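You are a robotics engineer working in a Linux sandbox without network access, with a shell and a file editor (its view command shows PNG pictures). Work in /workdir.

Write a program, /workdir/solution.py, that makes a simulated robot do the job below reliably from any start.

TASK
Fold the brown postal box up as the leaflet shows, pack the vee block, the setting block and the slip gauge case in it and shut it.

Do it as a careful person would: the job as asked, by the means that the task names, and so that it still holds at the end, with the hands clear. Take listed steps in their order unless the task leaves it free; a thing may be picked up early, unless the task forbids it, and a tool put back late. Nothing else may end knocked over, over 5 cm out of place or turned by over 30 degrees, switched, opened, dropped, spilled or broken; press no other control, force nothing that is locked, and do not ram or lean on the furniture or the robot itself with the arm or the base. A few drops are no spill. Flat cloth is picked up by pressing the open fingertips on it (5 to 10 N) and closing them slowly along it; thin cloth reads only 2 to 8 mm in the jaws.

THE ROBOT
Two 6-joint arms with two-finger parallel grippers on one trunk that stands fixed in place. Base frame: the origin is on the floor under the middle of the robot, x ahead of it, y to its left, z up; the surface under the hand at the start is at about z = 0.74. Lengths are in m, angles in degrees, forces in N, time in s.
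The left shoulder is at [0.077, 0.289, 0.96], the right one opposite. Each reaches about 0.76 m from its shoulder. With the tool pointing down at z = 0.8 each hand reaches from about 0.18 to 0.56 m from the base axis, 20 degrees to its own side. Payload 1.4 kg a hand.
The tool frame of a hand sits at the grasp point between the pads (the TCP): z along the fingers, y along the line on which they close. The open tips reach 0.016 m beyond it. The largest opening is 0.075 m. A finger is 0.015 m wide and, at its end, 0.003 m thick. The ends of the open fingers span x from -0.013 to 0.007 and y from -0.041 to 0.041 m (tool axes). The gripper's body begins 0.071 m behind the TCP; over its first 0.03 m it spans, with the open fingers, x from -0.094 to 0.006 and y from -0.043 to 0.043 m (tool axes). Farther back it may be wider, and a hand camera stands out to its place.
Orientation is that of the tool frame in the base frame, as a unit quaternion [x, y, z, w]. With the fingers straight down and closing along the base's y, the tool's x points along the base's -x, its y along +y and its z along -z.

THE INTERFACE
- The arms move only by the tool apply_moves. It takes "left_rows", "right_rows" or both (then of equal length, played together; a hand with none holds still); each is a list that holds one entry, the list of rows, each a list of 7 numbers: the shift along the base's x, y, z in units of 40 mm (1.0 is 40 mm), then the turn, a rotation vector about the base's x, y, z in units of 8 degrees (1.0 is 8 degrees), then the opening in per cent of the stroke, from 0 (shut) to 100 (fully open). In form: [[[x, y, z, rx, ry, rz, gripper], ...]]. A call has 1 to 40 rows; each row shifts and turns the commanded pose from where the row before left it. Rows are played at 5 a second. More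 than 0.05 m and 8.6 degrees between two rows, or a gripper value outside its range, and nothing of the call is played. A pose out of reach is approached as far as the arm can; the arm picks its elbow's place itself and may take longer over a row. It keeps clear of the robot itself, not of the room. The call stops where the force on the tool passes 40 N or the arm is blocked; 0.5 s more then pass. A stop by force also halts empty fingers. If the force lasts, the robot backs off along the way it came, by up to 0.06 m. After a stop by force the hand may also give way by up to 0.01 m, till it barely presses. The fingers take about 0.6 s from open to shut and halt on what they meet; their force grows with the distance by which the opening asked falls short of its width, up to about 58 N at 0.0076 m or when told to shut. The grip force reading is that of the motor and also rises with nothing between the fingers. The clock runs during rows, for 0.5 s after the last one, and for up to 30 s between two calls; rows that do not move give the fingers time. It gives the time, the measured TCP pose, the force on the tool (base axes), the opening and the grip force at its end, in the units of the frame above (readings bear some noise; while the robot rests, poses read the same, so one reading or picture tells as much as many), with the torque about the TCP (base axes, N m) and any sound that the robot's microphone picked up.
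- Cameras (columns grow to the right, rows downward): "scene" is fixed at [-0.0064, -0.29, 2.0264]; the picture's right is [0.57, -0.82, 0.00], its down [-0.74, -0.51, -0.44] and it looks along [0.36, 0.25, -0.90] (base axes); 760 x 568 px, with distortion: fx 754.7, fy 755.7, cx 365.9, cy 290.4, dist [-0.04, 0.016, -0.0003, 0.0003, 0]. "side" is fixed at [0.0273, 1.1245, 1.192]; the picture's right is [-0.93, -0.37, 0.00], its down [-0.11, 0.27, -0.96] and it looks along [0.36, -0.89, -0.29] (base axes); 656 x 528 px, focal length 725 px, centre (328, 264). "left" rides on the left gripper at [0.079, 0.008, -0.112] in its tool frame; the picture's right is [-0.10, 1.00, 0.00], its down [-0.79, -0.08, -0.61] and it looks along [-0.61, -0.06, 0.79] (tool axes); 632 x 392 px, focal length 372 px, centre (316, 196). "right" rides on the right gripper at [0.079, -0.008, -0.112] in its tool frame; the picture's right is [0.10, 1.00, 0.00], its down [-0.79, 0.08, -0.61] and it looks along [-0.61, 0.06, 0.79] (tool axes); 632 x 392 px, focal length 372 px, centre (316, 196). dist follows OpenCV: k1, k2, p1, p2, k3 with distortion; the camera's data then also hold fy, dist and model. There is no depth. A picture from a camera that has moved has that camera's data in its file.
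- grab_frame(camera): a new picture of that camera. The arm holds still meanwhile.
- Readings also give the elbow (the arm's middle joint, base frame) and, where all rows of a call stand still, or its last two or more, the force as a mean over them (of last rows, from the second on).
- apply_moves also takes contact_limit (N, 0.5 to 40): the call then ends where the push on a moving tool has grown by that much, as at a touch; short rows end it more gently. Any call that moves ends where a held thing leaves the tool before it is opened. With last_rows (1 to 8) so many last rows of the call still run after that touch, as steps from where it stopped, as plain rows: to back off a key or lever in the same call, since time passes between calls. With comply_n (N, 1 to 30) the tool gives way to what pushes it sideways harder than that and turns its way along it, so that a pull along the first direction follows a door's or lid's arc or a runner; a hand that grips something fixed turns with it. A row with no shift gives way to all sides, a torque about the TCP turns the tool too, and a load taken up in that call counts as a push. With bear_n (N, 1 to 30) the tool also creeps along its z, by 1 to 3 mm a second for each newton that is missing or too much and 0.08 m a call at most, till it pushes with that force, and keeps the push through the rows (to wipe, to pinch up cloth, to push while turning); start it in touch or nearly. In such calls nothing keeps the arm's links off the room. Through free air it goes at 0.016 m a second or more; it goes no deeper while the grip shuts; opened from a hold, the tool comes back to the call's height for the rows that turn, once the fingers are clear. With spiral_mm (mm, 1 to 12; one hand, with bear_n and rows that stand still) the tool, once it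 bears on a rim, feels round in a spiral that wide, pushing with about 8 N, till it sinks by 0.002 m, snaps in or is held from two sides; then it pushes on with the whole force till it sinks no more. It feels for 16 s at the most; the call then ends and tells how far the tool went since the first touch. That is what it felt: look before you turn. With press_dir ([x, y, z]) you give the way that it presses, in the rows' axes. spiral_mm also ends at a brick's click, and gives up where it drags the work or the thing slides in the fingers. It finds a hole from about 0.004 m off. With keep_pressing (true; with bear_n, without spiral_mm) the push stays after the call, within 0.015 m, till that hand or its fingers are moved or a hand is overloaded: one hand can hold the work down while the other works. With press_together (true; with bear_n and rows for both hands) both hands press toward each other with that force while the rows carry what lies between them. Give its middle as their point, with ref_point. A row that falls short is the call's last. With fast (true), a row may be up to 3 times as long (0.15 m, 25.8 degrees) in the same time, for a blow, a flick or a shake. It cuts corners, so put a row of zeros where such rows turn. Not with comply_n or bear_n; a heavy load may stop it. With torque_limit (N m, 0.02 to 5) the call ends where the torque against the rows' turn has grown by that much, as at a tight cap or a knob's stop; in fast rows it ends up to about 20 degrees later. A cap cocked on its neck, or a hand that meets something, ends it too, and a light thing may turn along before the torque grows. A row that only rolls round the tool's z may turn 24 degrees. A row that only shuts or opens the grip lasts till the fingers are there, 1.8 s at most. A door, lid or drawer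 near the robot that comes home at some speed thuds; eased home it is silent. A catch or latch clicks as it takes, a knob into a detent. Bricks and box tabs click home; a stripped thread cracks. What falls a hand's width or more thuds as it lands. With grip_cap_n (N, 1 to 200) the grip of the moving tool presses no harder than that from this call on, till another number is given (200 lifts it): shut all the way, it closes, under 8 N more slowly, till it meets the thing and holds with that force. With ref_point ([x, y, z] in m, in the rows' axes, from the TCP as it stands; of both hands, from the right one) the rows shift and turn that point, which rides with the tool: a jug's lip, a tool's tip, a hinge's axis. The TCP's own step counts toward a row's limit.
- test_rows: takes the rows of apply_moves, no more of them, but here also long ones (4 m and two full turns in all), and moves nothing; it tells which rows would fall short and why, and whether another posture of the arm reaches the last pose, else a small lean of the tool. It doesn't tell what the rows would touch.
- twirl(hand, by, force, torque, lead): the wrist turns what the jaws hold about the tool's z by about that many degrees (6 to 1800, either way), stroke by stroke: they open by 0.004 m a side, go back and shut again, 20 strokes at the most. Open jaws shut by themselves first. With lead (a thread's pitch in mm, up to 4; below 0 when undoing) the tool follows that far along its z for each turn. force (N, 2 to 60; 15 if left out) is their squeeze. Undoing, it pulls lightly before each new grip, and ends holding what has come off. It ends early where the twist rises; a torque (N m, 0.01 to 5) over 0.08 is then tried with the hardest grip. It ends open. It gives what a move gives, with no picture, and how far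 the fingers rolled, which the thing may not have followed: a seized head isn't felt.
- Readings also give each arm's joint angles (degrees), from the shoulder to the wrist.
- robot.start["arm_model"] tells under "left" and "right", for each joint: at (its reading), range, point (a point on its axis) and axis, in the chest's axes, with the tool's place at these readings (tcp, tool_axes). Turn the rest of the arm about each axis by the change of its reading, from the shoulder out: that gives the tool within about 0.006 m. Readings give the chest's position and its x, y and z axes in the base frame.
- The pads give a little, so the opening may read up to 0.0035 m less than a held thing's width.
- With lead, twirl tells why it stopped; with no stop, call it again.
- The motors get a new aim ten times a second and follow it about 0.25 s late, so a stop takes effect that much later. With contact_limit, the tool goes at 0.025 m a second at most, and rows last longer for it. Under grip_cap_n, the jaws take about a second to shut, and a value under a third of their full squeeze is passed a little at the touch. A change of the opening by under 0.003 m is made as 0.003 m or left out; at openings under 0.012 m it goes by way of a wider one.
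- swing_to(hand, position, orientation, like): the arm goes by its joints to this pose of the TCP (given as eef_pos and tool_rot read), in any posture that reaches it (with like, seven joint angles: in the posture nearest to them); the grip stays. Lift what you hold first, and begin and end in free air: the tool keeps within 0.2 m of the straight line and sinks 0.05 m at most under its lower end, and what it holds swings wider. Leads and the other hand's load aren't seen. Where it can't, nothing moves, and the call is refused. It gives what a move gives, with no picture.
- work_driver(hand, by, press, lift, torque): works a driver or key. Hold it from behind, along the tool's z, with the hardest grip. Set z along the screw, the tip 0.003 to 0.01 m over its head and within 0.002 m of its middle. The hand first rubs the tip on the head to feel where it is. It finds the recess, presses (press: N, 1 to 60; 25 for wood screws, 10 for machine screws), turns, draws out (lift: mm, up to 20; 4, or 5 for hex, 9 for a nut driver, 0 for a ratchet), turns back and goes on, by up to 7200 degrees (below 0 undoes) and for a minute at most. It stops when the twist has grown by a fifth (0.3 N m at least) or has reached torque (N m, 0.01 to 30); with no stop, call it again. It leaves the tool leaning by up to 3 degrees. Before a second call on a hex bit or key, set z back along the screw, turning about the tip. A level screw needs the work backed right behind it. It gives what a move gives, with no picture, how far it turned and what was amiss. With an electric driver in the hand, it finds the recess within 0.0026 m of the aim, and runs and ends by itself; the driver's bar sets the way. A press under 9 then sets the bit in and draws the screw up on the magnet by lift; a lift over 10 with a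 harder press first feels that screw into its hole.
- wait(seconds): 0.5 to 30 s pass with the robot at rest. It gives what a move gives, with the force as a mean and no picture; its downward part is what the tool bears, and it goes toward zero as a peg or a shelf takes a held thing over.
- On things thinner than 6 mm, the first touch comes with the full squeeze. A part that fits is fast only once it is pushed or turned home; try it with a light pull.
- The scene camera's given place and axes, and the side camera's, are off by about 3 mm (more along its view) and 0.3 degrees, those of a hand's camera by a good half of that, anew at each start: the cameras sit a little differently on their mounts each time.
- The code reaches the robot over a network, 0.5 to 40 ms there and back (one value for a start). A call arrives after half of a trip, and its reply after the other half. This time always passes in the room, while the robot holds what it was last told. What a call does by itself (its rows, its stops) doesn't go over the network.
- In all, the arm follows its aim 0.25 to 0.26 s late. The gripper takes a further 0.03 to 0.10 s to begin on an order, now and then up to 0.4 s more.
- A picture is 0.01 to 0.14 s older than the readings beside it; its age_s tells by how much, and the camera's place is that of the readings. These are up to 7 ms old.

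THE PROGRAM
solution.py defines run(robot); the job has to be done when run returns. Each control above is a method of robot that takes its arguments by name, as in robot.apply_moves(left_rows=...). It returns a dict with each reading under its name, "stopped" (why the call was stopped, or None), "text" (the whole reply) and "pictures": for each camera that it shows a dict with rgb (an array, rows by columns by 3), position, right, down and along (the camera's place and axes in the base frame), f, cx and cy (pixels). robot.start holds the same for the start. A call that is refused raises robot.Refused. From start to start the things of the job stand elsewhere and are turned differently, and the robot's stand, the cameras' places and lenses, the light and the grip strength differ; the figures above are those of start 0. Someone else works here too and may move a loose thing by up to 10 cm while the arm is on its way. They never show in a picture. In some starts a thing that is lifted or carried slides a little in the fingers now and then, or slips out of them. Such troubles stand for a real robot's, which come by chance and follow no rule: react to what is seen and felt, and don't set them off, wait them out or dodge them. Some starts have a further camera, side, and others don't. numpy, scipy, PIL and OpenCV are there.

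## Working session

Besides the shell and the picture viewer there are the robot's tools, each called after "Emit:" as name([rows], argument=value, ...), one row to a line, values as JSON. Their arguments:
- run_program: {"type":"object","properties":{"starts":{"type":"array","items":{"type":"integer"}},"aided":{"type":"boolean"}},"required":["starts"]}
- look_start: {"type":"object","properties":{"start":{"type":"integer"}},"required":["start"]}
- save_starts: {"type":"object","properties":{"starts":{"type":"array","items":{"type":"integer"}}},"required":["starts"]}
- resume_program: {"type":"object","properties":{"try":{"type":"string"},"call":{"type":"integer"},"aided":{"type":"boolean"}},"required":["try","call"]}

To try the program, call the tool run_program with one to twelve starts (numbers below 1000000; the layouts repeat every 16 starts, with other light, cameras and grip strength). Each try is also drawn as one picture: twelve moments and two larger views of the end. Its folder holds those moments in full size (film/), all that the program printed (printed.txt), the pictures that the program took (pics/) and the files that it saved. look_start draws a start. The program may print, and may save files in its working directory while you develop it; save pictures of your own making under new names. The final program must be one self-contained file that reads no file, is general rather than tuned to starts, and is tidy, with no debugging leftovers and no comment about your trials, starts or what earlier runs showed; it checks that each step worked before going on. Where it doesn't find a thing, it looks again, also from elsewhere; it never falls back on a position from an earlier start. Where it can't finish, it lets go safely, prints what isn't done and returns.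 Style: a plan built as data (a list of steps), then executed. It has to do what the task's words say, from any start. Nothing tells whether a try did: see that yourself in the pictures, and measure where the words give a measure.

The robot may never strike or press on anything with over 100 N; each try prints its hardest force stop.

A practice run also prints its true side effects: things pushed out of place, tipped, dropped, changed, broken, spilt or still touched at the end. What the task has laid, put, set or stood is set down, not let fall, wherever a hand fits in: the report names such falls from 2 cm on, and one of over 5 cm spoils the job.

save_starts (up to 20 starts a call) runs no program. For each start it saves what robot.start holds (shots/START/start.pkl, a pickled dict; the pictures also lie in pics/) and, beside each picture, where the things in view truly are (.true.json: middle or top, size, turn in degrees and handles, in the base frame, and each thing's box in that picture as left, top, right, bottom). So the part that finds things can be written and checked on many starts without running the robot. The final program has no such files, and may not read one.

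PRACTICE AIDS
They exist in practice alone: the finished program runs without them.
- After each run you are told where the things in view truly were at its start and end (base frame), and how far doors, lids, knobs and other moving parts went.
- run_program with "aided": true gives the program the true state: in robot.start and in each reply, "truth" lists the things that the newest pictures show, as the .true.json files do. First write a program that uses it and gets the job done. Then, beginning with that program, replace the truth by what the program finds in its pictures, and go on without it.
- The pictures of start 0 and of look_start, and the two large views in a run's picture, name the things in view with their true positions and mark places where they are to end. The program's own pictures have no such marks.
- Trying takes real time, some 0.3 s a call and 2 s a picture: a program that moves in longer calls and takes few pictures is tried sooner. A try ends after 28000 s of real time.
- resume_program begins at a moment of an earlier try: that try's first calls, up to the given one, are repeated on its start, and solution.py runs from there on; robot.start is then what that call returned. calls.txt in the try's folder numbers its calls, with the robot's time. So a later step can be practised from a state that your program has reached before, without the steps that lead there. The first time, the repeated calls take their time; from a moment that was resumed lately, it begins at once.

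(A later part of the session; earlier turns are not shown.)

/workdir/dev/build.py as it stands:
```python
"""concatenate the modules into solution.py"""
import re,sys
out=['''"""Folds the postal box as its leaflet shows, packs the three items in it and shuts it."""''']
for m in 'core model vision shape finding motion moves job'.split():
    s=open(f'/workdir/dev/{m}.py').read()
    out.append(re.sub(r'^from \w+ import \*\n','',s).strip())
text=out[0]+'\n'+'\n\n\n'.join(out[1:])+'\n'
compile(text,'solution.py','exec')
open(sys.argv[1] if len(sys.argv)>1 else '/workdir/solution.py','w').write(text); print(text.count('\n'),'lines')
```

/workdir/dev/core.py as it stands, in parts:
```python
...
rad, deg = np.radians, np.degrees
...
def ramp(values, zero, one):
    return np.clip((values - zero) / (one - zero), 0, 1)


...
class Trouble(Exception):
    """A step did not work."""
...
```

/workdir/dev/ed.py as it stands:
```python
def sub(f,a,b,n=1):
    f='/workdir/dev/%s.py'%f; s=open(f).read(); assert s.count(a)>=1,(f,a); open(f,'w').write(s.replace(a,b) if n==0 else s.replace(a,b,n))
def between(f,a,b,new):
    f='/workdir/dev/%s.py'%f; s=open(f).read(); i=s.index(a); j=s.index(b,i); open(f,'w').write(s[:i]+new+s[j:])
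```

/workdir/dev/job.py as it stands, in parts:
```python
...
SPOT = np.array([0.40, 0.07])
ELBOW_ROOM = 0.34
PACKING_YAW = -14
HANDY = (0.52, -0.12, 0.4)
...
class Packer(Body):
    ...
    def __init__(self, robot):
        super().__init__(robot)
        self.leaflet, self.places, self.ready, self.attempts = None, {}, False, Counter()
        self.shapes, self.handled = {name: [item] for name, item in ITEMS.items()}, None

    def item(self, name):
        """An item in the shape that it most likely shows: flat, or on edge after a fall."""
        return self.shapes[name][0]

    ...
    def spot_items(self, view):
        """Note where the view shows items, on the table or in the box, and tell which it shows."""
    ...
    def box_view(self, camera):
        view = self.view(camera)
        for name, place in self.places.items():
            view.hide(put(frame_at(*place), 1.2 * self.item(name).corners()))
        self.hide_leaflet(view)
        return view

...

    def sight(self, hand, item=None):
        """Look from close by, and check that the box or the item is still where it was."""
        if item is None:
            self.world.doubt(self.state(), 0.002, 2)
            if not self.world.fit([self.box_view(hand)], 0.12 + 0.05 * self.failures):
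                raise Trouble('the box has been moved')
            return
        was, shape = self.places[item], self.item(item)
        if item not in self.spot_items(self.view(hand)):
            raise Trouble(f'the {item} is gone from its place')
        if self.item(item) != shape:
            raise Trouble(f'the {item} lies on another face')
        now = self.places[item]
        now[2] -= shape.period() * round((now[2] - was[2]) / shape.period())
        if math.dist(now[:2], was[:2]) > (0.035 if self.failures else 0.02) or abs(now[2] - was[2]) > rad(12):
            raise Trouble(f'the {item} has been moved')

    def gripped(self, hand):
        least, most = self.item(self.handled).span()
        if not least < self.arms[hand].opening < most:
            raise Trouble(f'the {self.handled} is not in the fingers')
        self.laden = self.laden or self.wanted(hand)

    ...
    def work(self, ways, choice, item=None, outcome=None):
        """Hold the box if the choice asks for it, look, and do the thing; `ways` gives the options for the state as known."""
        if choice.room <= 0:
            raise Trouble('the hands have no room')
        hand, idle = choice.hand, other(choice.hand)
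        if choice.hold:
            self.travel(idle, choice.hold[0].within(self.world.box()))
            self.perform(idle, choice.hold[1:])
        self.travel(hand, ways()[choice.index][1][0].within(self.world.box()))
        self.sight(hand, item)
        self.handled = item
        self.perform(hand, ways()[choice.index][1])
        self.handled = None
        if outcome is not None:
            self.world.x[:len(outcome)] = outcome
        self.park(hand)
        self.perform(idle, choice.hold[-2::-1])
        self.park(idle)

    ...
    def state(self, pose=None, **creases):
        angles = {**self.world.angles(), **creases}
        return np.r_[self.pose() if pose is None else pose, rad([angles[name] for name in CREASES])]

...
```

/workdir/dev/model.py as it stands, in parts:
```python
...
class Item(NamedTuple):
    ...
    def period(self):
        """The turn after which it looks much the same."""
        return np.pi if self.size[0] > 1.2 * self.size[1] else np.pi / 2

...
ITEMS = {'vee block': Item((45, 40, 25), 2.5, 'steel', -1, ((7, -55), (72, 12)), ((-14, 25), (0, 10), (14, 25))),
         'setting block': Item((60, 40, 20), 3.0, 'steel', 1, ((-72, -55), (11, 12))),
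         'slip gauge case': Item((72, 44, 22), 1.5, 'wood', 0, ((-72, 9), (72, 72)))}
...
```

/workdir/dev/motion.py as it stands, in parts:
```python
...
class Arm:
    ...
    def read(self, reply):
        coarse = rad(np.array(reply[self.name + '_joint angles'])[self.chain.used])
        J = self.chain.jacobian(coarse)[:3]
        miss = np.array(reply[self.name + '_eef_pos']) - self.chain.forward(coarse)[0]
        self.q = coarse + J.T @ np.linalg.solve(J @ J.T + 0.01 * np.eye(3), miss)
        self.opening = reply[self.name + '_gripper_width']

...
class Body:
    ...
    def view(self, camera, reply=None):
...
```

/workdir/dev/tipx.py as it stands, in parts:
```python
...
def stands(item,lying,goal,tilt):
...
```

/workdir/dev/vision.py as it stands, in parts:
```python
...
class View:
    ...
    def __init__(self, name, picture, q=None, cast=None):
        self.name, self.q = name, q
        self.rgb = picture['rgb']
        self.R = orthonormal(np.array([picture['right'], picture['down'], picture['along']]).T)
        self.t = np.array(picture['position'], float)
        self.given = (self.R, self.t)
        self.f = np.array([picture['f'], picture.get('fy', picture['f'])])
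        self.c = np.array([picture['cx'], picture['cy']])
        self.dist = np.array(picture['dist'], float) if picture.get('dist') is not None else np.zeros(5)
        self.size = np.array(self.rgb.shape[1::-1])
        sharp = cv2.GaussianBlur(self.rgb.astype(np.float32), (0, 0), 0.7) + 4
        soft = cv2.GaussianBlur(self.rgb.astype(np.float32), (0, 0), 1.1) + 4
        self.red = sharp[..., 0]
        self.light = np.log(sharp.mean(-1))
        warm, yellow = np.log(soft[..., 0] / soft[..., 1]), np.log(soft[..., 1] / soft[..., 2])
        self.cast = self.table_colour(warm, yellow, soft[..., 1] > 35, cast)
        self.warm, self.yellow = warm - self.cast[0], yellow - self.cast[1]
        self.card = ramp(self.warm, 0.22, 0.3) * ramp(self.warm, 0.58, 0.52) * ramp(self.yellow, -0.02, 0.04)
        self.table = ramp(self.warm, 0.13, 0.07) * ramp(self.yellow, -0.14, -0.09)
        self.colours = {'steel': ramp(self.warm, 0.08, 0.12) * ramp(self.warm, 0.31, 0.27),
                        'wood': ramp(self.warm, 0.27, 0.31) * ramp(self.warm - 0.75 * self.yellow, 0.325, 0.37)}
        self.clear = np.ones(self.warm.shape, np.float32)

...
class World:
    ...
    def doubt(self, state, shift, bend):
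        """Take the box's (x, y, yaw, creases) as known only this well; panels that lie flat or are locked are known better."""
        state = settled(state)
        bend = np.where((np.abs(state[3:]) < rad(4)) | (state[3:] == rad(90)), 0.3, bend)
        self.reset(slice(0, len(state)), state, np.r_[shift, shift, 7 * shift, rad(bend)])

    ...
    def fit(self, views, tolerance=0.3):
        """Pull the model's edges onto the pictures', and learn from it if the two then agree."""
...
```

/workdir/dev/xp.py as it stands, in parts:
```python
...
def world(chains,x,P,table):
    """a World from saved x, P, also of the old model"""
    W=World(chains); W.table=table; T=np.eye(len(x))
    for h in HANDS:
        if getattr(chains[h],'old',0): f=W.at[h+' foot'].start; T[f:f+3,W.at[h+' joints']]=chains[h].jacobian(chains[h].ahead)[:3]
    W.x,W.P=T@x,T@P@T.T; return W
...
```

```bash
cd /workdir/dev && python3 - <<'E'
from ed import *
sub('vision',"""        self.colours = {'steel': ramp(self.warm, 0.08, 0.12) * ramp(self.warm, 0.31, 0.27),
""","""        self.colours = {'steel': (ramp(self.warm - 0.25 * np.maximum(self.yellow, 0), 0.08, 0.12)
                                  * ramp(self.warm - 0.035 * ramp(self.yellow, 0.08, 0.02), 0.31, 0.27)),
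""")
s=open('job.py').read()
a=s.index("    def sight(self, hand, item=None):"); b=s.index("    def gripped(self, hand):")
s=s[:a]+'''    def sight_box(self, hand):
        """Look from close by, and check that the box is still where it was."""
        self.world.doubt(self.state(), 0.002, 2)
        if not self.world.fit([self.box_view(hand)], 0.12 + 0.05 * self.failures):
            raise Trouble('the box has been moved')

    def sight_item(self, hand, name):
        """Look from close by, and check that an item still lies as it did. A doubted place that was found again stands."""
        was, shape = self.places[name], self.item(name)
        confirmed, self.doubted = math.dist(was[:2], self.doubted) < 0.01, tuple(was[:2])
        seen = name in self.spot_items(self.view(hand))
        if self.item(name) != shape:
            if confirmed:
                self.shapes[name].remove(shape)
            raise Trouble(f'the {name} lies on another face')
        now = self.places[name]
        now[2] -= shape.period() * round((now[2] - was[2]) / shape.period())
        if not seen or math.dist(now[:2], was[:2]) > (0.035 if self.failures else 0.02) or abs(now[2] - was[2]) > rad(12):
            if not confirmed:
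                raise Trouble(f'the {name} has been moved')
            self.places[name] = was
        self.doubted = NOWHERE

'''+s[b:]
open('job.py','w').write(s)
sub('job',"        self.sight(hand, item)\n","""        if item:
            self.sight_item(hand, item)
        else:
            self.sight_box(hand)
""")
sub('job',"        self.shapes, self.handled = {name: [item] for name, item in ITEMS.items()}, None\n","        self.shapes, self.handled, self.doubted = {name: [item] for name, item in ITEMS.items()}, None, NOWHERE\n")
sub('job',"ELBOW_ROOM = 0.34\n","NOWHERE = (np.inf, np.inf)\nELBOW_ROOM = 0.34\n")
E
grep -n "sight" *.py | grep -v "in sight"; sed -n '/^class Item/,/^ITEMS/p' model.py
```

```text
evcal.py:1:"""replay the survey and the later fits with the present World; report sight corrections"""
job.py:171:    def sight_box(self, hand):
job.py:177:    def sight_item(self, hand, name):
job.py:214:            self.sight_item(hand, item)
job.py:216:            self.sight_box(hand)
tab.py:15:            if k: print(d[14:],re.sub(r' +t=\S+| real.*','',b[0]),'|',' '.join(re.sub(r' merit.*?#',' #',re.sub(r'\S*ways |box\(-?[01],-?[01],-?[01]\) |=> i\d+','',l.strip()))[:70] for l in b[k[-1]:] if l.strip() and not l.strip().startswith(('LEFT','TEXT','(','sight')))[:140])
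xp.py:82:    def sight(s,hand,item=None):
xp.py:84:        if not s.mock: super().sight(hand,item)
xp.py:86:        if abs(d).max()>2.5: log('    sight v%d corr'%s.n,ints(d))
class Item(NamedTuple):
    """A thing to pack: its size (mm), weight (N), colour, how light it is, its share of the box and its groove (mm)."""
    size: tuple
    weight: float
    colour: str
    shade: int
    cell: tuple
    groove: tuple = ()

    def bounds(self):
        return np.array(self.size) * [[-0.0005, -0.0005, 0], [0.0005, 0.0005, 0.001]]

    def corners(self):
        return np.array(list(product(*self.bounds().T)))

    def slot(self):
        return np.r_[np.mean(self.cell, 0) / 1000, CARD]

    def faces(self):
        """The corners of its upper faces."""
        x, y, z = np.array(self.size) / [2, 2, 1]
        ridge = [(-y, z), *self.groove, (y, z)]
        return np.array([[(end, *point) for point in pair for end in (-x, x)] for pair in zip(ridge, ridge[1:])]) / 1000

    def period(self):
        """The turn after which it looks much the same."""
        return np.pi if self.size[0] > 1.2 * self.size[1] else np.pi / 2

    def tipped(self):
        """Its shape when it stands on its long edge."""
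        return self._replace(size=(self.size[0], self.size[2], self.size[1]), groove=())

    def on_edge(self):
        return self.size[2] > self.size[1]

    def span(self):
        """The least and the most that jaws read when they hold it."""
        return (0.012, 0.03) if self.on_edge() else (0.034, 0.049)


ITEMS = {'vee block': Item((45, 40, 25), 2.5, 'steel', -1, ((7, -55), (72, 12)), ((-14, 25), (0, 10), (14, 25))),
```

```bash
cd /workdir/dev && sed -n 80,88p xp.py
```

```text
            K=ways()[choice.index][1]; F=s.world.box(); a,b=K[1].within(F),K[-1].within(F); t=s.T[item]; dy=deg(unspin(b.R@a.R.T)[2])
            t['centre']=list(b.tip+Rz(dy)@(np.array(t['centre'])-a.tip)); t['yaw']=deg(bearing(b.R[:,1]))+90*(item!='vee block'); log('    ',ints(a.tip[:2]*1000),'->',ints(b.tip[:2]*1000))
    def sight(s,hand,item=None):
        a=relative((np.eye(3),s.measured(hand).tip),s.world.box())[1]; was=s.places.get(item)
        if not s.mock: super().sight(hand,item)
        d=(relative((np.eye(3),s.measured(hand).tip),s.world.box())[1]-a)*1000 if not item else (s.places[item]-was)[:3]*[1000,1000,57]
        if abs(d).max()>2.5: log('    sight v%d corr'%s.n,ints(d))
    def inspect(s,before,after):
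        n=s.n; x,P=s.world.x.copy(),s.world.P.copy()
```

```bash
cd /workdir/dev && python3 - <<'E'
from ed import *
sub('xp',"    def sight(s,hand,item=None):\n","    def sight_box(s,hand): s.sight(hand)\n    def sight_item(s,hand,item): s.sight(hand,item)\n    def sight(s,hand,item=None):\n")
sub('xp',"super().sight(hand,item)","super().sight_item(hand,item) if item else super().sight_box(hand)")
E
cd /workdir && (timeout 560 python3 dev/mock.py 4 6 2>&1 | tail -12 | cut -c1-160); python3 dev/build.py; python3 -m pyflakes solution.py 2>&1 | head; awk 'length>140' solution.py | head -3; mkdir -p dev/old/run177 && cp solution.py dev/{core,model,vision,shape,finding,motion,moves,job,xp}.py dev/old/run177/
```

```text
left: []
left: []
4 moves 3 aside 4 3 tight [] | [] LEFT [] t=847 real=44
6 moves 4 aside 5 0 tight [] | [] LEFT [] t=832 real=40
2345 lines
python3.13: No module named pyflakes
```

Emit:
run_program(starts=[166,168,169,170,171,172,173,174,175])

```text
start 166: the program ran to its end; ended at 1112 s after 503 calls; force stops 0; side effects: none; picture: runs/177_start166/film.png
truly, at the start (base frame, m): brown postal box middle [0.359, 0.158, 0.741], turned -47.0 degrees; vee block middle [0.534, 0.017, 0.752], turned -32.0 degrees; brown postal box inside top [0.36, 0.159, 0.743], turned -47.0 degrees; setting block middle [0.544, -0.196, 0.75], turned 86.0 degrees; slip gauge case middle [0.636, 0.139, 0.751], turned 136.0 degrees; brown postal box left side middle [0.29, 0.232, 0.741], turned to 0.0 degrees (shut 90.0, open 0.0); brown postal box right front ear middle [0.36, 0.022, 0.741], turned to 0.0 degrees (shut 90.0, open 0.0); brown postal box left front ear middle [0.223, 0.169, 0.741], turned to 0.0 degrees (shut 90.0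, open 0.0); brown postal box front wall middle [0.292, 0.096, 0.741], turned to -0.0 degrees (shut 90.0, open 0.0); brown postal box wall top middle [0.276, 0.081, 0.741], turned to 0.0 degrees (shut 90.0, open 0.0); brown postal box inner wall middle [0.26, 0.066, 0.741], turned to 0.0 degrees (shut 90.0, open 0.0); brown postal box left back ear middle [0.356, 0.293, 0.741], turned to 0.0 degrees (shut 90.0, open 0.0); brown postal box back wall middle [0.425, 0.22, 0.741], turned to -0.0 degrees (shut 90.0, open 0.0); brown postal box right side middle [0.427, 0.084, 0.741], turned to 0.0 degrees (shut 90.0, open 0.0); brown postal box right back ear middle [0.493, 0.146, 0.741], turned to 0.0 degrees (shut 90.0, open 0.0); brown postal box left lid wing middle [0.428, 0.347, 0.741], turned to 0.0 degrees (shut 90.0, open 0.0)
truly, at the end (base frame, m): brown postal box middle [0.398, 0.09, 0.741], turned -14.0 degrees; vee block middle [0.429, 0.056, 0.755], turned -102.0 degrees; brown postal box inside top [0.399, 0.092, 0.743], turned -14.0 degrees; setting block middle [0.364, 0.071, 0.753], turned -13.0 degrees; slip gauge case middle [0.396, 0.132, 0.754], turned 166.0 degrees; brown postal box left back ear middle [0.357, 0.17, 0.759], turned to 89.4 degrees (shut 90.0, open 0.0); box leaflet middle [0.582, 0.497, 0.873], turned -49.0 degrees; brown postal box back wall middle [0.415, 0.16, 0.761], turned to 87.5 degrees (shut 90.0, open 0.0); brown postal box left lid wing middle [0.325, 0.112, 0.762], turned to 92.3 degrees (shut 90.0, open 0.0); brown postal box left side middle [0.32, 0.109, 0.761], turned to 92.0 degrees (shut 90.0, open 0.0); brown postal box lid middle [0.4, 0.096, 0.776], turned to 95.4 degrees (shut 90.0, open 0.0); brown postal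 box right back ear middle [0.472, 0.142, 0.76], turned to 89.3 degrees (shut 90.0, open 0.0); brown postal box wall top middle [0.382, 0.023, 0.779], turned to 92.4 degrees (shut 90.0, open 0.0); brown postal box front wall middle [0.382, 0.02, 0.761], turned to 89.2 degrees (shut 90.0, open 0.0); brown postal box left front ear middle [0.327, 0.037, 0.759], turned to 89.5 degrees (shut 90.0, open 0.0); brown postal box inner wall middle [0.383, 0.027, 0.76], turned to 86.5 degrees (shut 90.0, open 0.0)
truly, parts that move: brown postal box left side turns from 90 (shut) to 0 (open) degrees: 0 at the start, 0 to 149.4 on the way, 92 at the end; brown postal box right front ear turns from 90 (shut) to 0 (open) degrees: 0 at the start, -36 to 91 on the way, 89.5 at the end; brown postal box left front ear turns from 90 (shut) to 0 (open) degrees: 0 at the start, -35.4 to 91.6 on the way, 89.5 at the end; brown postal box front wall turns from 90 (shut) to 0 (open) degrees: -0 at the start, -0.1 to 90.7 on the way, 89.2 at the end; brown postal box wall top turns from 90 (shut) to 0 (open) degrees: 0 at the start, 0 to 98 on the way, 92.4 at the end; brown postal box inner wall turns from 90 (shut) to 0 (open) degrees: 0 at the start, 0 to 113.1 on the way, 86.5 at the end; brown postal box left back ear turns from 90 (shut) to 0 (open) degrees: 0 at the start, -31 to 90 on the way, 89.4 at the end; brown postal box back wall turns from 90 (shut) to 0 (open) degrees: -0 at the start, -0.1 to 90.7 on the way, 87.5 at the end

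start 168: the program ran to its end; ended at 1131 s after 520 calls; force stops 0; side effects: none; picture: runs/177_start168/film.png
truly, at the start (base frame, m): brown postal box middle [0.4, 0.185, 0.741], turned 11.0 degrees; vee block middle [0.441, -0.069, 0.752], turned -178.0 degrees; brown postal box inside top [0.4, 0.187, 0.743], turned 11.0 degrees; setting block middle [0.628, 0.003, 0.75], turned -154.0 degrees; slip gauge case middle [0.62, 0.161, 0.751], turned 163.0 degrees; brown postal box left back ear middle [0.284, 0.255, 0.741], turned to 0.0 degrees (shut 90.0, open 0.0); brown postal box left side middle [0.301, 0.166, 0.741], turned to 0.0 degrees (shut 90.0, open 0.0); brown postal box back wall middle [0.383, 0.274, 0.741], turned to -0.0 degrees (shut 90.0, open 0.0); brown postal box left lid wing middle [0.277, 0.344, 0.741], turned to 0.0 degrees (shut 90.0, open 0.0); brown postal box lid middle [0.367, 0.358, 0.741], turned to 0.0 degrees (shut 90.0, open 0.0); brown postal box left front ear middle [0.318, 0.076, 0.741], turned to 0.0 degrees (shut 90.0, open 0.0); brown postal box front wall middle [0.417, 0.096, 0.741], turned to -0.0 degrees (shut 90.0, open 0.0); brown postal box right back ear middle [0.482, 0.292, 0.741], turned to 0.0 degrees (shut 90.0, open 0.0); brown postal box right side middle [0.499, 0.204, 0.741], turned to 0.0 degrees (shut 90.0, open 0.0); brown postal box wall top middle [0.421, 0.074, 0.741], turned to 0.0 degrees (shut 90.0, open 0.0); brown postal box right lid wing middle [0.456, 0.378, 0.741], turned to 0.0 degrees (shut 90.0, open 0.0)
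truly, at the end (base frame, m): brown postal box middle [0.397, 0.115, 0.741], turned -11.0 degrees; vee block middle [0.425, 0.082, 0.755], turned 78.0 degrees; brown postal box inside top [0.397, 0.117, 0.743], turned -11.0 degrees; slip gauge case middle [0.403, 0.151, 0.754], turned 169.0 degrees; brown postal box left back ear middle [0.353, 0.194, 0.759], turned to 89.4 degrees (shut 90.0, open 0.0); brown postal box back wall middle [0.411, 0.186, 0.761], turned to 86.7 degrees (shut 90.0, open 0.0); box leaflet middle [0.582, 0.471, 0.873], turned -46.0 degrees; brown postal box left lid wing middle [0.323, 0.135, 0.765], turned to 93.0 degrees (shut 90.0, open 0.0); brown postal box left side middle [0.318, 0.131, 0.761], turned to 92.0 degrees (shut 90.0, open 0.0); brown postal box lid middle [0.398, 0.122, 0.779], turned to 93.7 degrees (shut 90.0, open 0.0); brown postal box right back ear middle [0.469, 0.17, 0.76], turned to 89.3 degrees (shut 90.0, open 0.0); brown postal box right lid wing middle [0.472, 0.105, 0.765], turned to 94.2 degrees (shut 90.0, open 0.0); brown postal box left front ear middle [0.327, 0.059, 0.759], turned to 89.5 degrees (shut 90.0, open 0.0); brown postal box right side middle [0.477, 0.099, 0.761], turned to 90.9 degrees (shut 90.0, open 0.0); brown postal box wall top middle [0.383, 0.048, 0.779], turned to 92.2 degrees (shut 90.0, open 0.0); brown postal box lid flap middle [0.385, 0.056, 0.764], turned to 85.5 degrees (shut 90.0, open 0.0)
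truly, parts that move: brown postal box left back ear turns from 90 (shut) to 0 (open) degrees: 0 at the start, -36.8 to 90.1 on the way, 89.4 at the end; brown postal box left side turns from 90 (shut) to 0 (open) degrees: 0 at the start, -0.8 to 148.1 on the way, 92 at the end; brown postal box back wall turns from 90 (shut) to 0 (open) degrees: -0 at the start, -0.2 to 90.7 on the way, 86.7 at the end; brown postal box left lid wing turns from 90 (shut) to 0 (open) degrees: 0 at the start, 0 to 136 on the way, 93 at the end; brown postal box lid turns from 90 (shut) to 0 (open) degrees: 0 at the start, -0.3 to 93.7 on the way, 93.7 at the end; brown postal box left front ear turns from 90 (shut) to 0 (open) degrees: 0 at the start, -39.1 to 90.4 on the way, 89.5 at the end; brown postal box front wall turns from 90 (shut) to 0 (open) degrees: -0 at the start, -0 to 90.7 on the way, 89.2 at the end; brown postal box right back ear turns from 90 (shut) to 0 (open) degrees: 0 at the start, -32.6 to 89.3 on the way, 89.3 at the end

start 169: the program ran to its end; ended at 1173 s after 533 calls; force stops 0; side effects: none; picture: runs/177_start169/film.png
truly, at the start (base frame, m): brown postal box middle [0.35, 0.055, 0.741], turned -30.0 degrees; vee block middle [0.491, -0.073, 0.752], turned 108.0 degrees; brown postal box inside top [0.351, 0.057, 0.743], turned -30.0 degrees; setting block middle [0.622, -0.153, 0.75], turned 74.0 degrees; slip gauge case middle [0.582, -0.021, 0.751], turned 125.0 degrees; brown postal box left side middle [0.263, 0.106, 0.741], turned to 0.0 degrees (shut 90.0, open 0.0); brown postal box left back ear middle [0.308, 0.184, 0.741], turned to 0.0 degrees (shut 90.0, open 0.0); brown postal box back wall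 middle [0.395, 0.134, 0.741], turned to -0.0 degrees (shut 90.0, open 0.0); brown postal box left front ear middle [0.217, 0.027, 0.741], turned to -0.0 degrees (shut 90.0, open 0.0); brown postal box inner wall middle [0.282, -0.061, 0.741], turned to -0.0 degrees (shut 90.0, open 0.0); brown postal box front wall middle [0.304, -0.023, 0.741], turned to -0.0 degrees (shut 90.0, open 0.0); brown postal box wall top middle [0.293, -0.042, 0.741], turned to -0.0 degrees (shut 90.0, open 0.0); brown postal box right front ear middle [0.39, -0.074, 0.741], turned to 0.0 degrees (shut 90.0, open 0.0); brown postal box left lid wing middle [0.361, 0.256, 0.741], turned to 0.0 degrees (shut 90.0, open 0.0); brown postal box right side middle [0.437, 0.005, 0.741], turned to 0.0 degrees (shut 90.0, open 0.0); brown postal box lid middle [0.439, 0.208, 0.741], turned to -0.0 degrees (shut 90.0, open 0.0)
truly, at the end (base frame, m): brown postal box middle [0.398, 0.123, 0.741], turned 3.0 degrees; vee block middle [0.438, 0.103, 0.755], turned 93.0 degrees; brown postal box inside top [0.398, 0.125, 0.743], turned 3.0 degrees; setting block middle [0.364, 0.093, 0.753], turned 3.0 degrees; slip gauge case middle [0.39, 0.162, 0.754], turned -178.0 degrees; brown postal box left back ear middle [0.336, 0.189, 0.759], turned to 89.4 degrees (shut 90.0, open 0.0); brown postal box back wall middle [0.394, 0.196, 0.761], turned to 86.9 degrees (shut 90.0, open 0.0); brown postal box right back ear middle [0.454, 0.194, 0.76], turned to 89.3 degrees (shut 90.0, open 0.0); brown postal box lid middle [0.398, 0.13, 0.776], turned to 95.9 degrees (shut 90.0, open 0.0); brown postal box left lid wing middle [0.321, 0.125, 0.762], turned to 90.8 degrees (shut 90.0, open 0.0); brown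 postal box left side middle [0.317, 0.119, 0.761], turned to 92.0 degrees (shut 90.0, open 0.0); brown postal box right lid wing middle [0.474, 0.132, 0.762], turned to 93.5 degrees (shut 90.0, open 0.0); brown postal box right side middle [0.479, 0.127, 0.761], turned to 90.7 degrees (shut 90.0, open 0.0); brown postal box wall top middle [0.401, 0.055, 0.779], turned to 92.7 degrees (shut 90.0, open 0.0); brown postal box left front ear middle [0.344, 0.052, 0.759], turned to 89.5 degrees (shut 90.0, open 0.0); brown postal box lid flap middle [0.401, 0.063, 0.758], turned to 83.4 degrees (shut 90.0, open 0.0)
truly, parts that move: brown postal box left side turns from 90 (shut) to 0 (open) degrees: 0 at the start, -0.6 to 146.1 on the way, 92 at the end; brown postal box left back ear turns from 90 (shut) to 0 (open) degrees: 0 at the start, -29.7 to 90 on the way, 89.4 at the end; brown postal box back wall turns from 90 (shut) to 0 (open) degrees: -0 at the start, -0.1 to 90.7 on the way, 86.9 at the end; brown postal box left front ear turns from 90 (shut) to 0 (open) degrees: -0 at the start, -39.1 to 90 on the way, 89.5 at the end; brown postal box inner wall turns from 90 (shut) to 0 (open) degrees: -0 at the start, -0 to 112.8 on the way, 86.3 at the end; brown postal box front wall turns from 90 (shut) to 0 (open) degrees: -0 at the start, -0.1 to 90.7 on the way, 89.2 at the end; brown postal box wall top turns from 90 (shut) to 0 (open) degrees: -0 at the start, -0 to 98.2 on the way, 92.7 at the end; brown postal box right front ear turns from 90 (shut) to 0 (open) degrees: 0 at the start, -40.9 to 92.4 on the way, 89.5 at the end

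start 170: the program ran to its end; ended at 1274 s after 570 calls; force stops 1, the hardest at 40 N; side effects: none; picture: runs/177_start170/film.png
truly, at the start (base frame, m): brown postal box middle [0.454, 0.24, 0.741], turned -18.0 degrees; vee block middle [0.722, 0.026, 0.752], turned 140.0 degrees; brown postal box inside top [0.455, 0.242, 0.743], turned -18.0 degrees; setting block middle [0.466, -0.09, 0.75], turned 66.0 degrees; slip gauge case middle [0.558, 0.012, 0.751], turned 5.0 degrees; brown postal box left front ear middle [0.33, 0.184, 0.741], turned to 0.0 degrees (shut 90.0, open 0.0); brown postal box left side middle [0.358, 0.271, 0.741], turned to 0.0 degrees (shut 90.0, open 0.0); brown postal box front wall middle [0.426, 0.154, 0.741], turned to -0.0 degrees (shut 90.0, open 0.0); brown postal box wall top middle [0.419, 0.132, 0.741], turned to 0.0 degrees (shut 90.0, open 0.0); brown postal box inner wall middle [0.412, 0.112, 0.741], turned to 0.0 degrees (shut 90.0, open 0.0); brown postal box left back ear middle [0.387, 0.357, 0.741], turned to 0.0 degrees (shut 90.0, open 0.0); brown postal box back wall middle [0.482, 0.326, 0.741], turned to -0.0 degrees (shut 90.0, open 0.0); brown postal box right front ear middle [0.521, 0.122, 0.741], turned to 0.0 degrees (shut 90.0, open 0.0); brown postal box right side middle [0.55, 0.209, 0.741], turned to 0.0 degrees (shut 90.0, open 0.0); brown postal box left lid wing middle [0.423, 0.438, 0.741], turned to 0.0 degrees (shut 90.0, open 0.0); brown postal box right back ear middle [0.577, 0.295, 0.741], turned to 0.0 degrees (shut 90.0, open 0.0)
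truly, at the end (base frame, m): brown postal box middle [0.398, 0.131, 0.741], turned -11.0 degrees; vee block middle [0.427, 0.098, 0.755], turned 80.0 degrees; brown postal box inside top [0.399, 0.132, 0.743], turned -11.0 degrees; setting block middle [0.364, 0.109, 0.753], turned -10.0 degrees; slip gauge case middle [0.41, 0.165, 0.754], turned -11.0 degrees; brown postal box left back ear middle [0.353, 0.209, 0.759], turned to 89.3 degrees (shut 90.0, open 0.0); brown postal box back wall middle [0.412, 0.202, 0.761], turned to 86.4 degrees (shut 90.0, open 0.0); brown postal box left lid wing middle [0.325, 0.149, 0.768], turned to 94.2 degrees (shut 90.0, open 0.0); brown postal box left side middle [0.319, 0.146, 0.761], turned to 92.0 degrees (shut 90.0, open 0.0); brown postal box lid middle [0.4, 0.138, 0.782], turned to 91.1 degrees (shut 90.0, open 0.0); brown postal box right back ear middle [0.47, 0.187, 0.76], turned to 89.2 degrees (shut 90.0, open 0.0); brown postal box right lid wing middle [0.474, 0.121, 0.768], turned to 92.1 degrees (shut 90.0, open 0.0); brown postal box left front ear middle [0.33, 0.074, 0.759], turned to 89.5 degrees (shut 90.0, open 0.0); brown postal box lid flap middle [0.387, 0.071, 0.77], turned to 87.4 degrees (shut 90.0, open 0.0); brown postal box wall top middle [0.386, 0.063, 0.779], turned to 92.1 degrees (shut 90.0, open 0.0); brown postal box right side middle [0.478, 0.116, 0.761], turned to 90.4 degrees (shut 90.0, open 0.0)
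truly, parts that move: brown postal box left front ear turns from 90 (shut) to 0 (open) degrees: 0 at the start, -34 to 92.8 on the way, 89.5 at the end; brown postal box left side turns from 90 (shut) to 0 (open) degrees: 0 at the start, -0.6 to 148.3 on the way, 92 at the end; brown postal box front wall turns from 90 (shut) to 0 (open) degrees: -0 at the start, -0.1 to 90.7 on the way, 89.2 at the end; brown postal box wall top turns from 90 (shut) to 0 (open) degrees: 0 at the start, 0 to 98.2 on the way, 92.1 at the end; brown postal box inner wall turns from 90 (shut) to 0 (open) degrees: 0 at the start, 0 to 113.8 on the way, 86.8 at the end; brown postal box left back ear turns from 90 (shut) to 0 (open) degrees: 0 at the start, -27.5 to 89.3 on the way, 89.3 at the end; brown postal box back wall turns from 90 (shut) to 0 (open) degrees: -0 at the start, -0.2 to 90.7 on the way, 86.4 at the end; brown postal box right front ear turns from 90 (shut) to 0 (open) degrees: 0 at the start, -29.7 to 92.6 on the way, 89.5 at the end
pack the vee block: stopped in row 4 (right hand): the force on the tool passed its limit at 40 N (the readings are from after the stop); the commanded pose is now the measured one

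start 171: the program ran to its end; ended at 1077 s after 487 calls; force stops 0; side effects: none; picture: runs/177_start171/film.png
truly, at the start (base frame, m): brown postal box middle [0.358, 0.062, 0.741], turned -75.0 degrees; vee block middle [0.449, -0.068, 0.752], turned 95.0 degrees; brown postal box inside top [0.36, 0.063, 0.743], turned -75.0 degrees; setting block middle [0.509, -0.147, 0.75], turned 166.0 degrees; slip gauge case middle [0.603, -0.093, 0.751], turned 35.0 degrees; brown postal box left side middle [0.332, 0.159, 0.741], turned to 0.0 degrees (shut 90.0, open 0.0); brown postal box left front ear middle [0.244, 0.135, 0.741], turned to 0.0 degrees (shut 90.0, open 0.0); brown postal box front wall middle [0.271, 0.038, 0.741], turned to -0.0 degrees (shut 90.0, open 0.0); brown postal box wall top middle [0.249, 0.033, 0.741], turned to 0.0 degrees (shut 90.0, open 0.0); brown postal box left back ear middle [0.419, 0.182, 0.741], turned to 0.0 degrees (shut 90.0, open 0.0); brown postal box inner wall middle [0.228, 0.027, 0.741], turned to 0.0 degrees (shut 90.0, open 0.0); brown postal box back wall middle [0.446, 0.086, 0.741], turned to -0.0 degrees (shut 90.0, open 0.0); brown postal box right side middle [0.385, -0.035, 0.741], turned to 0.0 degrees (shut 90.0, open 0.0); brown postal box right front ear middle [0.296, -0.059, 0.741], turned to 0.0 degrees (shut 90.0, open 0.0); brown postal box right back ear middle [0.471, -0.011, 0.741], turned to 0.0 degrees (shut 90.0, open 0.0); brown postal box left lid wing middle [0.507, 0.197, 0.741], turned to 0.0 degrees (shut 90.0, open 0.0)
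truly, at the end (base frame, m): brown postal box middle [0.397, 0.067, 0.741], turned -13.0 degrees; vee block middle [0.429, 0.032, 0.755], turned 76.0 degrees; brown postal box inside top [0.397, 0.068, 0.743], turned -13.0 degrees; setting block middle [0.365, 0.047, 0.753], turned 167.0 degrees; slip gauge case middle [0.402, 0.101, 0.754], turned -12.0 degrees; brown postal box left back ear middle [0.354, 0.146, 0.759], turned to 89.4 degrees (shut 90.0, open 0.0); brown postal box back wall middle [0.413, 0.138, 0.761], turned to 86.9 degrees (shut 90.0, open 0.0); brown postal box left lid wing middle [0.324, 0.088, 0.762], turned to 93.6 degrees (shut 90.0, open 0.0); brown postal box left side middle [0.318, 0.084, 0.761], turned to 91.9 degrees (shut 90.0, open 0.0); brown postal box wall top middle [0.382, 0.0, 0.779], turned to 90.7 degrees (shut 90.0, open 0.0); brown postal box right back ear middle [0.47, 0.12, 0.76], turned to 89.3 degrees (shut 90.0, open 0.0); brown postal box front wall middle [0.381, -0.003, 0.761], turned to 89.2 degrees (shut 90.0, open 0.0); brown postal box lid middle [0.399, 0.074, 0.776], turned to 95.8 degrees (shut 90.0, open 0.0); brown postal box left front ear middle [0.326, 0.012, 0.759], turned to 89.5 degrees (shut 90.0, open 0.0); brown postal box inner wall middle [0.383, 0.004, 0.761], turned to 88.2 degrees (shut 90.0, open 0.0); brown postal box lid flap middle [0.384, 0.008, 0.758], turned to 83.6 degrees (shut 90.0, open 0.0)
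truly, parts that move: brown postal box left side turns from 90 (shut) to 0 (open) degrees: 0 at the start, 0 to 153 on the way, 91.9 at the end; brown postal box left front ear turns from 90 (shut) to 0 (open) degrees: 0 at the start, -41.2 to 90.1 on the way, 89.5 at the end; brown postal box front wall turns from 90 (shut) to 0 (open) degrees: -0 at the start, -0 to 90.7 on the way, 89.2 at the end; brown postal box wall top turns from 90 (shut) to 0 (open) degrees: 0 at the start, 0 to 98.1 on the way, 90.7 at the end; brown postal box left back ear turns from 90 (shut) to 0 (open) degrees: 0 at the start, -44.4 to 89.4 on the way, 89.4 at the end; brown postal box inner wall turns from 90 (shut) to 0 (open) degrees: 0 at the start, 0 to 111.3 on the way, 88.2 at the end; brown postal box back wall turns from 90 (shut) to 0 (open) degrees: -0 at the start, -0.1 to 90.7 on the way, 86.9 at the end; brown postal box right side turns from 90 (shut) to 0 (open) degrees: 0 at the start, 0 to 147.9 on the way, 91.5 at the end

start 172: the program ran to its end; ended at 1124 s after 500 calls; force stops 0; side effects: none; picture: runs/177_start172/film.png
truly, at the start (base frame, m): brown postal box middle [0.358, 0.067, 0.741], turned -76.0 degrees; vee block middle [0.475, -0.22, 0.752], turned 118.0 degrees; brown postal box inside top [0.36, 0.067, 0.743], turned -76.0 degrees; setting block middle [0.633, -0.103, 0.75], turned 36.0 degrees; slip gauge case middle [0.507, -0.126, 0.751], turned 161.0 degrees; brown postal box left side middle [0.333, 0.164, 0.741], turned to 0.0 degrees (shut 90.0, open 0.0); brown postal box left front ear middle [0.245, 0.141, 0.741], turned to 0.0 degrees (shut 90.0, open 0.0); brown postal box front wall middle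 [0.27, 0.044, 0.741], turned to -0.0 degrees (shut 90.0, open 0.0); brown postal box wall top middle [0.249, 0.039, 0.741], turned to -0.0 degrees (shut 90.0, open 0.0); brown postal box inner wall middle [0.227, 0.033, 0.741], turned to 0.0 degrees (shut 90.0, open 0.0); brown postal box left back ear middle [0.421, 0.186, 0.741], turned to 0.0 degrees (shut 90.0, open 0.0); brown postal box back wall middle [0.446, 0.089, 0.741], turned to -0.0 degrees (shut 90.0, open 0.0); brown postal box right front ear middle [0.295, -0.053, 0.741], turned to 0.0 degrees (shut 90.0, open 0.0); brown postal box right side middle [0.383, -0.031, 0.741], turned to 0.0 degrees (shut 90.0, open 0.0); brown postal box right back ear middle [0.471, -0.008, 0.741], turned to 0.0 degrees (shut 90.0, open 0.0); brown postal box left lid wing middle [0.509, 0.199, 0.741], turned to 0.0 degrees (shut 90.0, open 0.0)
truly, at the end (base frame, m): brown postal box middle [0.396, 0.068, 0.741], turned -11.0 degrees; vee block middle [0.429, 0.031, 0.755], turned 79.0 degrees; brown postal box inside top [0.396, 0.069, 0.743], turned -11.0 degrees; setting block middle [0.361, 0.046, 0.753], turned -13.0 degrees; slip gauge case middle [0.402, 0.103, 0.754], turned 169.0 degrees; brown postal box left back ear middle [0.351, 0.146, 0.759], turned to 89.4 degrees (shut 90.0, open 0.0); brown postal box back wall middle [0.409, 0.139, 0.761], turned to 86.7 degrees (shut 90.0, open 0.0); brown postal box left lid wing middle [0.322, 0.087, 0.764], turned to 91.8 degrees (shut 90.0, open 0.0); brown postal box left side middle [0.316, 0.083, 0.761], turned to 92.0 degrees (shut 90.0, open 0.0); brown postal box wall top middle [0.383, 0.0, 0.779], turned to 90.1 degrees (shut 90.0, open 0.0);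 brown postal box right back ear middle [0.467, 0.124, 0.76], turned to 89.3 degrees (shut 90.0, open 0.0); brown postal box lid middle [0.397, 0.075, 0.778], turned to 94.3 degrees (shut 90.0, open 0.0); brown postal box front wall middle [0.382, -0.003, 0.761], turned to 89.2 degrees (shut 90.0, open 0.0); brown postal box left front ear middle [0.327, 0.011, 0.759], turned to 89.5 degrees (shut 90.0, open 0.0); brown postal box inner wall middle [0.384, 0.004, 0.761], turned to 88.9 degrees (shut 90.0, open 0.0); brown postal box lid flap middle [0.385, 0.009, 0.762], turned to 84.9 degrees (shut 90.0, open 0.0)
truly, parts that move: brown postal box left side turns from 90 (shut) to 0 (open) degrees: 0 at the start, -0.7 to 151.7 on the way, 92 at the end; brown postal box left front ear turns from 90 (shut) to 0 (open) degrees: 0 at the start, -46.3 to 90 on the way, 89.5 at the end; brown postal box front wall turns from 90 (shut) to 0 (open) degrees: -0 at the start, -0 to 90.7 on the way, 89.2 at the end; brown postal box wall top turns from 90 (shut) to 0 (open) degrees: -0 at the start, -0 to 98.1 on the way, 90.1 at the end; brown postal box inner wall turns from 90 (shut) to 0 (open) degrees: 0 at the start, 0 to 111.7 on the way, 88.9 at the end; brown postal box left back ear turns from 90 (shut) to 0 (open) degrees: 0 at the start, -49 to 89.4 on the way, 89.4 at the end; brown postal box back wall turns from 90 (shut) to 0 (open) degrees: -0 at the start, -0.2 to 90.7 on the way, 86.7 at the end; brown postal box right front ear turns from 90 (shut) to 0 (open) degrees: 0 at the start, -41.6 to 90 on the way, 89.5 at the end

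start 173: the program ran to its end; ended at 1060 s after 477 calls; force stops 0; side effects: none; picture: runs/177_start173/film.png
truly, at the start (base frame, m): brown postal box middle [0.387, 0.067, 0.741], turned -58.0 degrees; vee block middle [0.435, -0.087, 0.752], turned -70.0 degrees; brown postal box inside top [0.389, 0.068, 0.743], turned -58.0 degrees; setting block middle [0.521, -0.191, 0.75], turned 27.0 degrees; slip gauge case middle [0.309, -0.175, 0.751], turned -102.0 degrees; brown postal box front wall middle [0.31, 0.019, 0.741], turned to -0.0 degrees (shut 90.0, open 0.0); brown postal box left front ear middle [0.257, 0.103, 0.741], turned to 0.0 degrees (shut 90.0, open 0.0); brown postal box left side middle [0.334, 0.152, 0.741], turned to 0.0 degrees (shut 90.0, open 0.0); brown postal box wall top middle [0.291, 0.007, 0.741], turned to 0.0 degrees (shut 90.0, open 0.0); brown postal box inner wall middle [0.273, -0.005, 0.741], turned to 0.0 degrees (shut 90.0, open 0.0); brown postal box back wall middle [0.465, 0.115, 0.741], turned to -0.0 degrees (shut 90.0, open 0.0); brown postal box left back ear middle [0.411, 0.199, 0.741], turned to 0.0 degrees (shut 90.0, open 0.0); brown postal box right front ear middle [0.363, -0.067, 0.741], turned to 0.0 degrees (shut 90.0, open 0.0); brown postal box right side middle [0.441, -0.019, 0.741], turned to 0.0 degrees (shut 90.0, open 0.0); brown postal box right back ear middle [0.517, 0.029, 0.741], turned to 0.0 degrees (shut 90.0, open 0.0); brown postal box lid middle [0.537, 0.16, 0.741], turned to 0.0 degrees (shut 90.0, open 0.0)
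truly, at the end (base frame, m): brown postal box middle [0.397, 0.074, 0.741], turned -13.0 degrees; vee block middle [0.426, 0.037, 0.755], turned -103.0 degrees; brown postal box inside top [0.397, 0.075, 0.743], turned -13.0 degrees; setting block middle [0.364, 0.054, 0.753], turned -13.0 degrees; slip gauge case middle [0.393, 0.118, 0.754], turned -11.0 degrees; brown postal box left back ear middle [0.355, 0.154, 0.759], turned to 89.4 degrees (shut 90.0, open 0.0); brown postal box back wall middle [0.413, 0.144, 0.761], turned to 86.9 degrees (shut 90.0, open 0.0); brown postal box left lid wing middle [0.323, 0.096, 0.762], turned to 91.8 degrees (shut 90.0, open 0.0); brown postal box left side middle [0.318, 0.092, 0.761], turned to 92.0 degrees (shut 90.0, open 0.0); brown postal box wall top middle [0.381, 0.007, 0.779], turned to 89.7 degrees (shut 90.0, open 0.0); brown postal box right back ear middle [0.47, 0.127, 0.76], turned to 89.3 degrees (shut 90.0, open 0.0); brown postal box lid middle [0.398, 0.08, 0.776], turned to 95.9 degrees (shut 90.0, open 0.0); brown postal box front wall middle [0.38, 0.004, 0.761], turned to 89.2 degrees (shut 90.0, open 0.0); brown postal box left front ear middle [0.325, 0.02, 0.759], turned to 89.5 degrees (shut 90.0, open 0.0); brown postal box inner wall middle [0.382, 0.011, 0.761], turned to 89.3 degrees (shut 90.0, open 0.0); brown postal box lid flap middle [0.383, 0.015, 0.758], turned to 83.4 degrees (shut 90.0, open 0.0)
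truly, parts that move: brown postal box front wall turns from 90 (shut) to 0 (open) degrees: -0 at the start, -0 to 90.8 on the way, 89.2 at the end; brown postal box left front ear turns from 90 (shut) to 0 (open) degrees: 0 at the start, -33.8 to 93 on the way, 89.5 at the end; brown postal box left side turns from 90 (shut) to 0 (open) degrees: 0 at the start, 0 to 147.8 on the way, 92 at the end; brown postal box wall top turns from 90 (shut) to 0 (open) degrees: 0 at the start, 0 to 98 on the way, 89.7 at the end; brown postal box inner wall turns from 90 (shut) to 0 (open) degrees: 0 at the start, 0 to 113.9 on the way, 89.3 at the end; brown postal box back wall turns from 90 (shut) to 0 (open) degrees: -0 at the start, -0.1 to 86.9 on the way, 86.9 at the end; brown postal box left back ear turns from 90 (shut) to 0 (open) degrees: 0 at the start, -26.1 to 89.4 on the way, 89.4 at the end; brown postal box right front ear turns from 90 (shut) to 0 (open) degrees: 0 at the start, -33.4 to 93.1 on the way, 89.5 at the end

start 174: the program ran to its end; ended at 1090 s after 486 calls; force stops 0; side effects: none; picture: runs/177_start174/film.png
truly, at the start (base frame, m): brown postal box middle [0.39, 0.076, 0.741], turned -26.0 degrees; vee block middle [0.65, -0.035, 0.752], turned -4.0 degrees; brown postal box inside top [0.391, 0.077, 0.743], turned -26.0 degrees; setting block middle [0.526, -0.017, 0.75], turned -84.0 degrees; slip gauge case middle [0.524, -0.2, 0.751], turned -46.0 degrees; brown postal box inner wall middle [0.331, -0.046, 0.741], turned to 0.0 degrees (shut 90.0, open 0.0); brown postal box wall top middle [0.34, -0.026, 0.741], turned to 0.0 degrees (shut 90.0, open 0.0); brown postal box right front ear middle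 [0.44, -0.051, 0.741], turned to 0.0 degrees (shut 90.0, open 0.0); brown postal box left front ear middle [0.259, 0.038, 0.741], turned to 0.0 degrees (shut 90.0, open 0.0); brown postal box left side middle [0.299, 0.12, 0.741], turned to 0.0 degrees (shut 90.0, open 0.0); brown postal box front wall middle [0.35, -0.006, 0.741], turned to -0.0 degrees (shut 90.0, open 0.0); brown postal box left back ear middle [0.339, 0.201, 0.741], turned to 0.0 degrees (shut 90.0, open 0.0); brown postal box back wall middle [0.43, 0.157, 0.741], turned to -0.0 degrees (shut 90.0, open 0.0); brown postal box right side middle [0.48, 0.032, 0.741], turned to 0.0 degrees (shut 90.0, open 0.0); brown postal box left lid wing middle [0.387, 0.277, 0.741], turned to 0.0 degrees (shut 90.0, open 0.0); brown postal box lid middle [0.467, 0.234, 0.741], turned to 0.0 degrees (shut 90.0, open 0.0)
truly, at the end (base frame, m): brown postal box middle [0.397, 0.07, 0.741], turned -12.0 degrees; vee block middle [0.431, 0.039, 0.755], turned -99.0 degrees; brown postal box inside top [0.398, 0.072, 0.743], turned -12.0 degrees; setting block middle [0.361, 0.047, 0.753], turned 168.0 degrees; slip gauge case middle [0.41, 0.102, 0.754], turned -11.0 degrees; brown postal box left back ear middle [0.353, 0.149, 0.759], turned to 89.4 degrees (shut 90.0, open 0.0); brown postal box back wall middle [0.412, 0.141, 0.761], turned to 86.8 degrees (shut 90.0, open 0.0); brown postal box left lid wing middle [0.324, 0.09, 0.764], turned to 93.5 degrees (shut 90.0, open 0.0); brown postal box left side middle [0.318, 0.087, 0.761], turned to 92.0 degrees (shut 90.0, open 0.0); brown postal box right back ear middle [0.469, 0.125, 0.76], turned to 89.3 degrees (shut 90.0, open 0.0); brown postal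 box wall top middle [0.384, 0.003, 0.779], turned to 92.4 degrees (shut 90.0, open 0.0); brown postal box lid middle [0.399, 0.077, 0.778], turned to 94.6 degrees (shut 90.0, open 0.0); brown postal box front wall middle [0.383, 0.0, 0.761], turned to 89.2 degrees (shut 90.0, open 0.0); brown postal box left front ear middle [0.327, 0.015, 0.759], turned to 89.5 degrees (shut 90.0, open 0.0); brown postal box inner wall middle [0.384, 0.007, 0.76], turned to 86.5 degrees (shut 90.0, open 0.0); brown postal box lid flap middle [0.385, 0.011, 0.761], turned to 84.7 degrees (shut 90.0, open 0.0)
truly, parts that move: brown postal box inner wall turns from 90 (shut) to 0 (open) degrees: 0 at the start, 0 to 111.8 on the way, 86.5 at the end; brown postal box wall top turns from 90 (shut) to 0 (open) degrees: 0 at the start, 0 to 97.9 on the way, 92.4 at the end; brown postal box right front ear turns from 90 (shut) to 0 (open) degrees: 0 at the start, -32 to 90.9 on the way, 89.5 at the end; brown postal box left front ear turns from 90 (shut) to 0 (open) degrees: 0 at the start, -32.3 to 91.7 on the way, 89.5 at the end; brown postal box left side turns from 90 (shut) to 0 (open) degrees: 0 at the start, -0.4 to 145.5 on the way, 92 at the end; brown postal box front wall turns from 90 (shut) to 0 (open) degrees: -0 at the start, -0.1 to 90.7 on the way, 89.2 at the end; brown postal box left back ear turns from 90 (shut) to 0 (open) degrees: 0 at the start, -24.4 to 89.4 on the way, 89.4 at the end; brown postal box back wall turns from 90 (shut) to 0 (open) degrees: -0 at the start, -0.2 to 90.7 on the way, 86.8 at the end

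start 175: the program ran to its end; ended at 1076 s after 489 calls; force stops 0; side effects: none; picture: runs/177_start175/film.png
truly, at the start (base frame, m): brown postal box middle [0.428, 0.008, 0.741], turned -45.0 degrees; vee block middle [0.608, -0.138, 0.752], turned -61.0 degrees; brown postal box inside top [0.429, 0.009, 0.743], turned -45.0 degrees; setting block middle [0.703, -0.279, 0.75], turned 60.0 degrees; slip gauge case middle [0.664, -0.053, 0.751], turned 60.0 degrees; brown postal box left side middle [0.357, 0.08, 0.741], turned to 0.0 degrees (shut 90.0, open 0.0); brown postal box left front ear middle [0.292, 0.015, 0.741], turned to 0.0 degrees (shut 90.0, open 0.0); brown postal box left back ear middle [0.422, 0.143, 0.741], turned to 0.0 degrees (shut 90.0, open 0.0); brown postal box front wall middle [0.364, -0.056, 0.741], turned to -0.0 degrees (shut 90.0, open 0.0); brown postal box wall top middle [0.348, -0.071, 0.741], turned to -0.0 degrees (shut 90.0, open 0.0); brown postal box inner wall middle [0.332, -0.087, 0.741], turned to -0.0 degrees (shut 90.0, open 0.0); brown postal box back wall middle [0.493, 0.072, 0.741], turned to -0.0 degrees (shut 90.0, open 0.0); brown postal box right front ear middle [0.434, -0.128, 0.741], turned to 0.0 degrees (shut 90.0, open 0.0); brown postal box left lid wing middle [0.491, 0.199, 0.741], turned to 0.0 degrees (shut 90.0, open 0.0); brown postal box right side middle [0.499, -0.063, 0.741], turned to 0.0 degrees (shut 90.0, open 0.0); brown postal box lid middle [0.554, 0.132, 0.741], turned to -0.0 degrees (shut 90.0, open 0.0)
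truly, at the end (base frame, m): brown postal box middle [0.457, 0.071, 0.741], turned -13.0 degrees; vee block middle [0.488, 0.037, 0.755], turned -102.0 degrees; brown postal box inside top [0.457, 0.072, 0.743], turned -13.0 degrees; setting block middle [0.42, 0.05, 0.753], turned -13.0 degrees; slip gauge case middle [0.469, 0.107, 0.754], turned -12.0 degrees; brown postal box left back ear middle [0.414, 0.151, 0.759], turned to 89.4 degrees (shut 90.0, open 0.0); brown postal box back wall middle [0.473, 0.142, 0.761], turned to 86.9 degrees (shut 90.0, open 0.0); brown postal box left lid wing middle [0.384, 0.093, 0.762], turned to 92.7 degrees (shut 90.0, open 0.0); brown postal box left side middle [0.378, 0.089, 0.761], turned to 92.0 degrees (shut 90.0, open 0.0); brown postal box wall top middle [0.442, 0.004, 0.779], turned to 90.0 degrees (shut 90.0, open 0.0); brown postal box left front ear middle [0.386, 0.017, 0.759], turned to 89.5 degrees (shut 90.0, open 0.0); brown postal box lid middle [0.458, 0.078, 0.776], turned to 95.9 degrees (shut 90.0, open 0.0); brown postal box front wall middle [0.441, 0.001, 0.761], turned to 89.2 degrees (shut 90.0, open 0.0); brown postal box right back ear middle [0.53, 0.124, 0.76], turned to 89.3 degrees (shut 90.0, open 0.0); brown postal box inner wall middle [0.443, 0.008, 0.761], turned to 88.9 degrees (shut 90.0, open 0.0); brown postal box lid flap middle [0.444, 0.012, 0.758], turned to 83.4 degrees (shut 90.0, open 0.0)
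truly, parts that move: brown postal box left side turns from 90 (shut) to 0 (open) degrees: 0 at the start, 0 to 148.7 on the way, 92 at the end; brown postal box left front ear turns from 90 (shut) to 0 (open) degrees: 0 at the start, -39.5 to 91.7 on the way, 89.5 at the end; brown postal box left back ear turns from 90 (shut) to 0 (open) degrees: 0 at the start, -38.6 to 89.4 on the way, 89.4 at the end; brown postal box front wall turns from 90 (shut) to 0 (open) degrees: -0 at the start, -0 to 90.7 on the way, 89.2 at the end; brown postal box wall top turns from 90 (shut) to 0 (open) degrees: -0 at the start, -0 to 97.9 on the way, 90 at the end; brown postal box inner wall turns from 90 (shut) to 0 (open) degrees: -0 at the start, -0 to 112.4 on the way, 88.9 at the end; brown postal box back wall turns from 90 (shut) to 0 (open) degrees: -0 at the start, -0.2 to 90.7 on the way, 86.9 at the end; brown postal box right front ear turns from 90 (shut) to 0 (open) degrees: 0 at the start, -32.3 to 90 on the way, 89.5 at the end
pack the vee block: the vee block is not in the fingers
```

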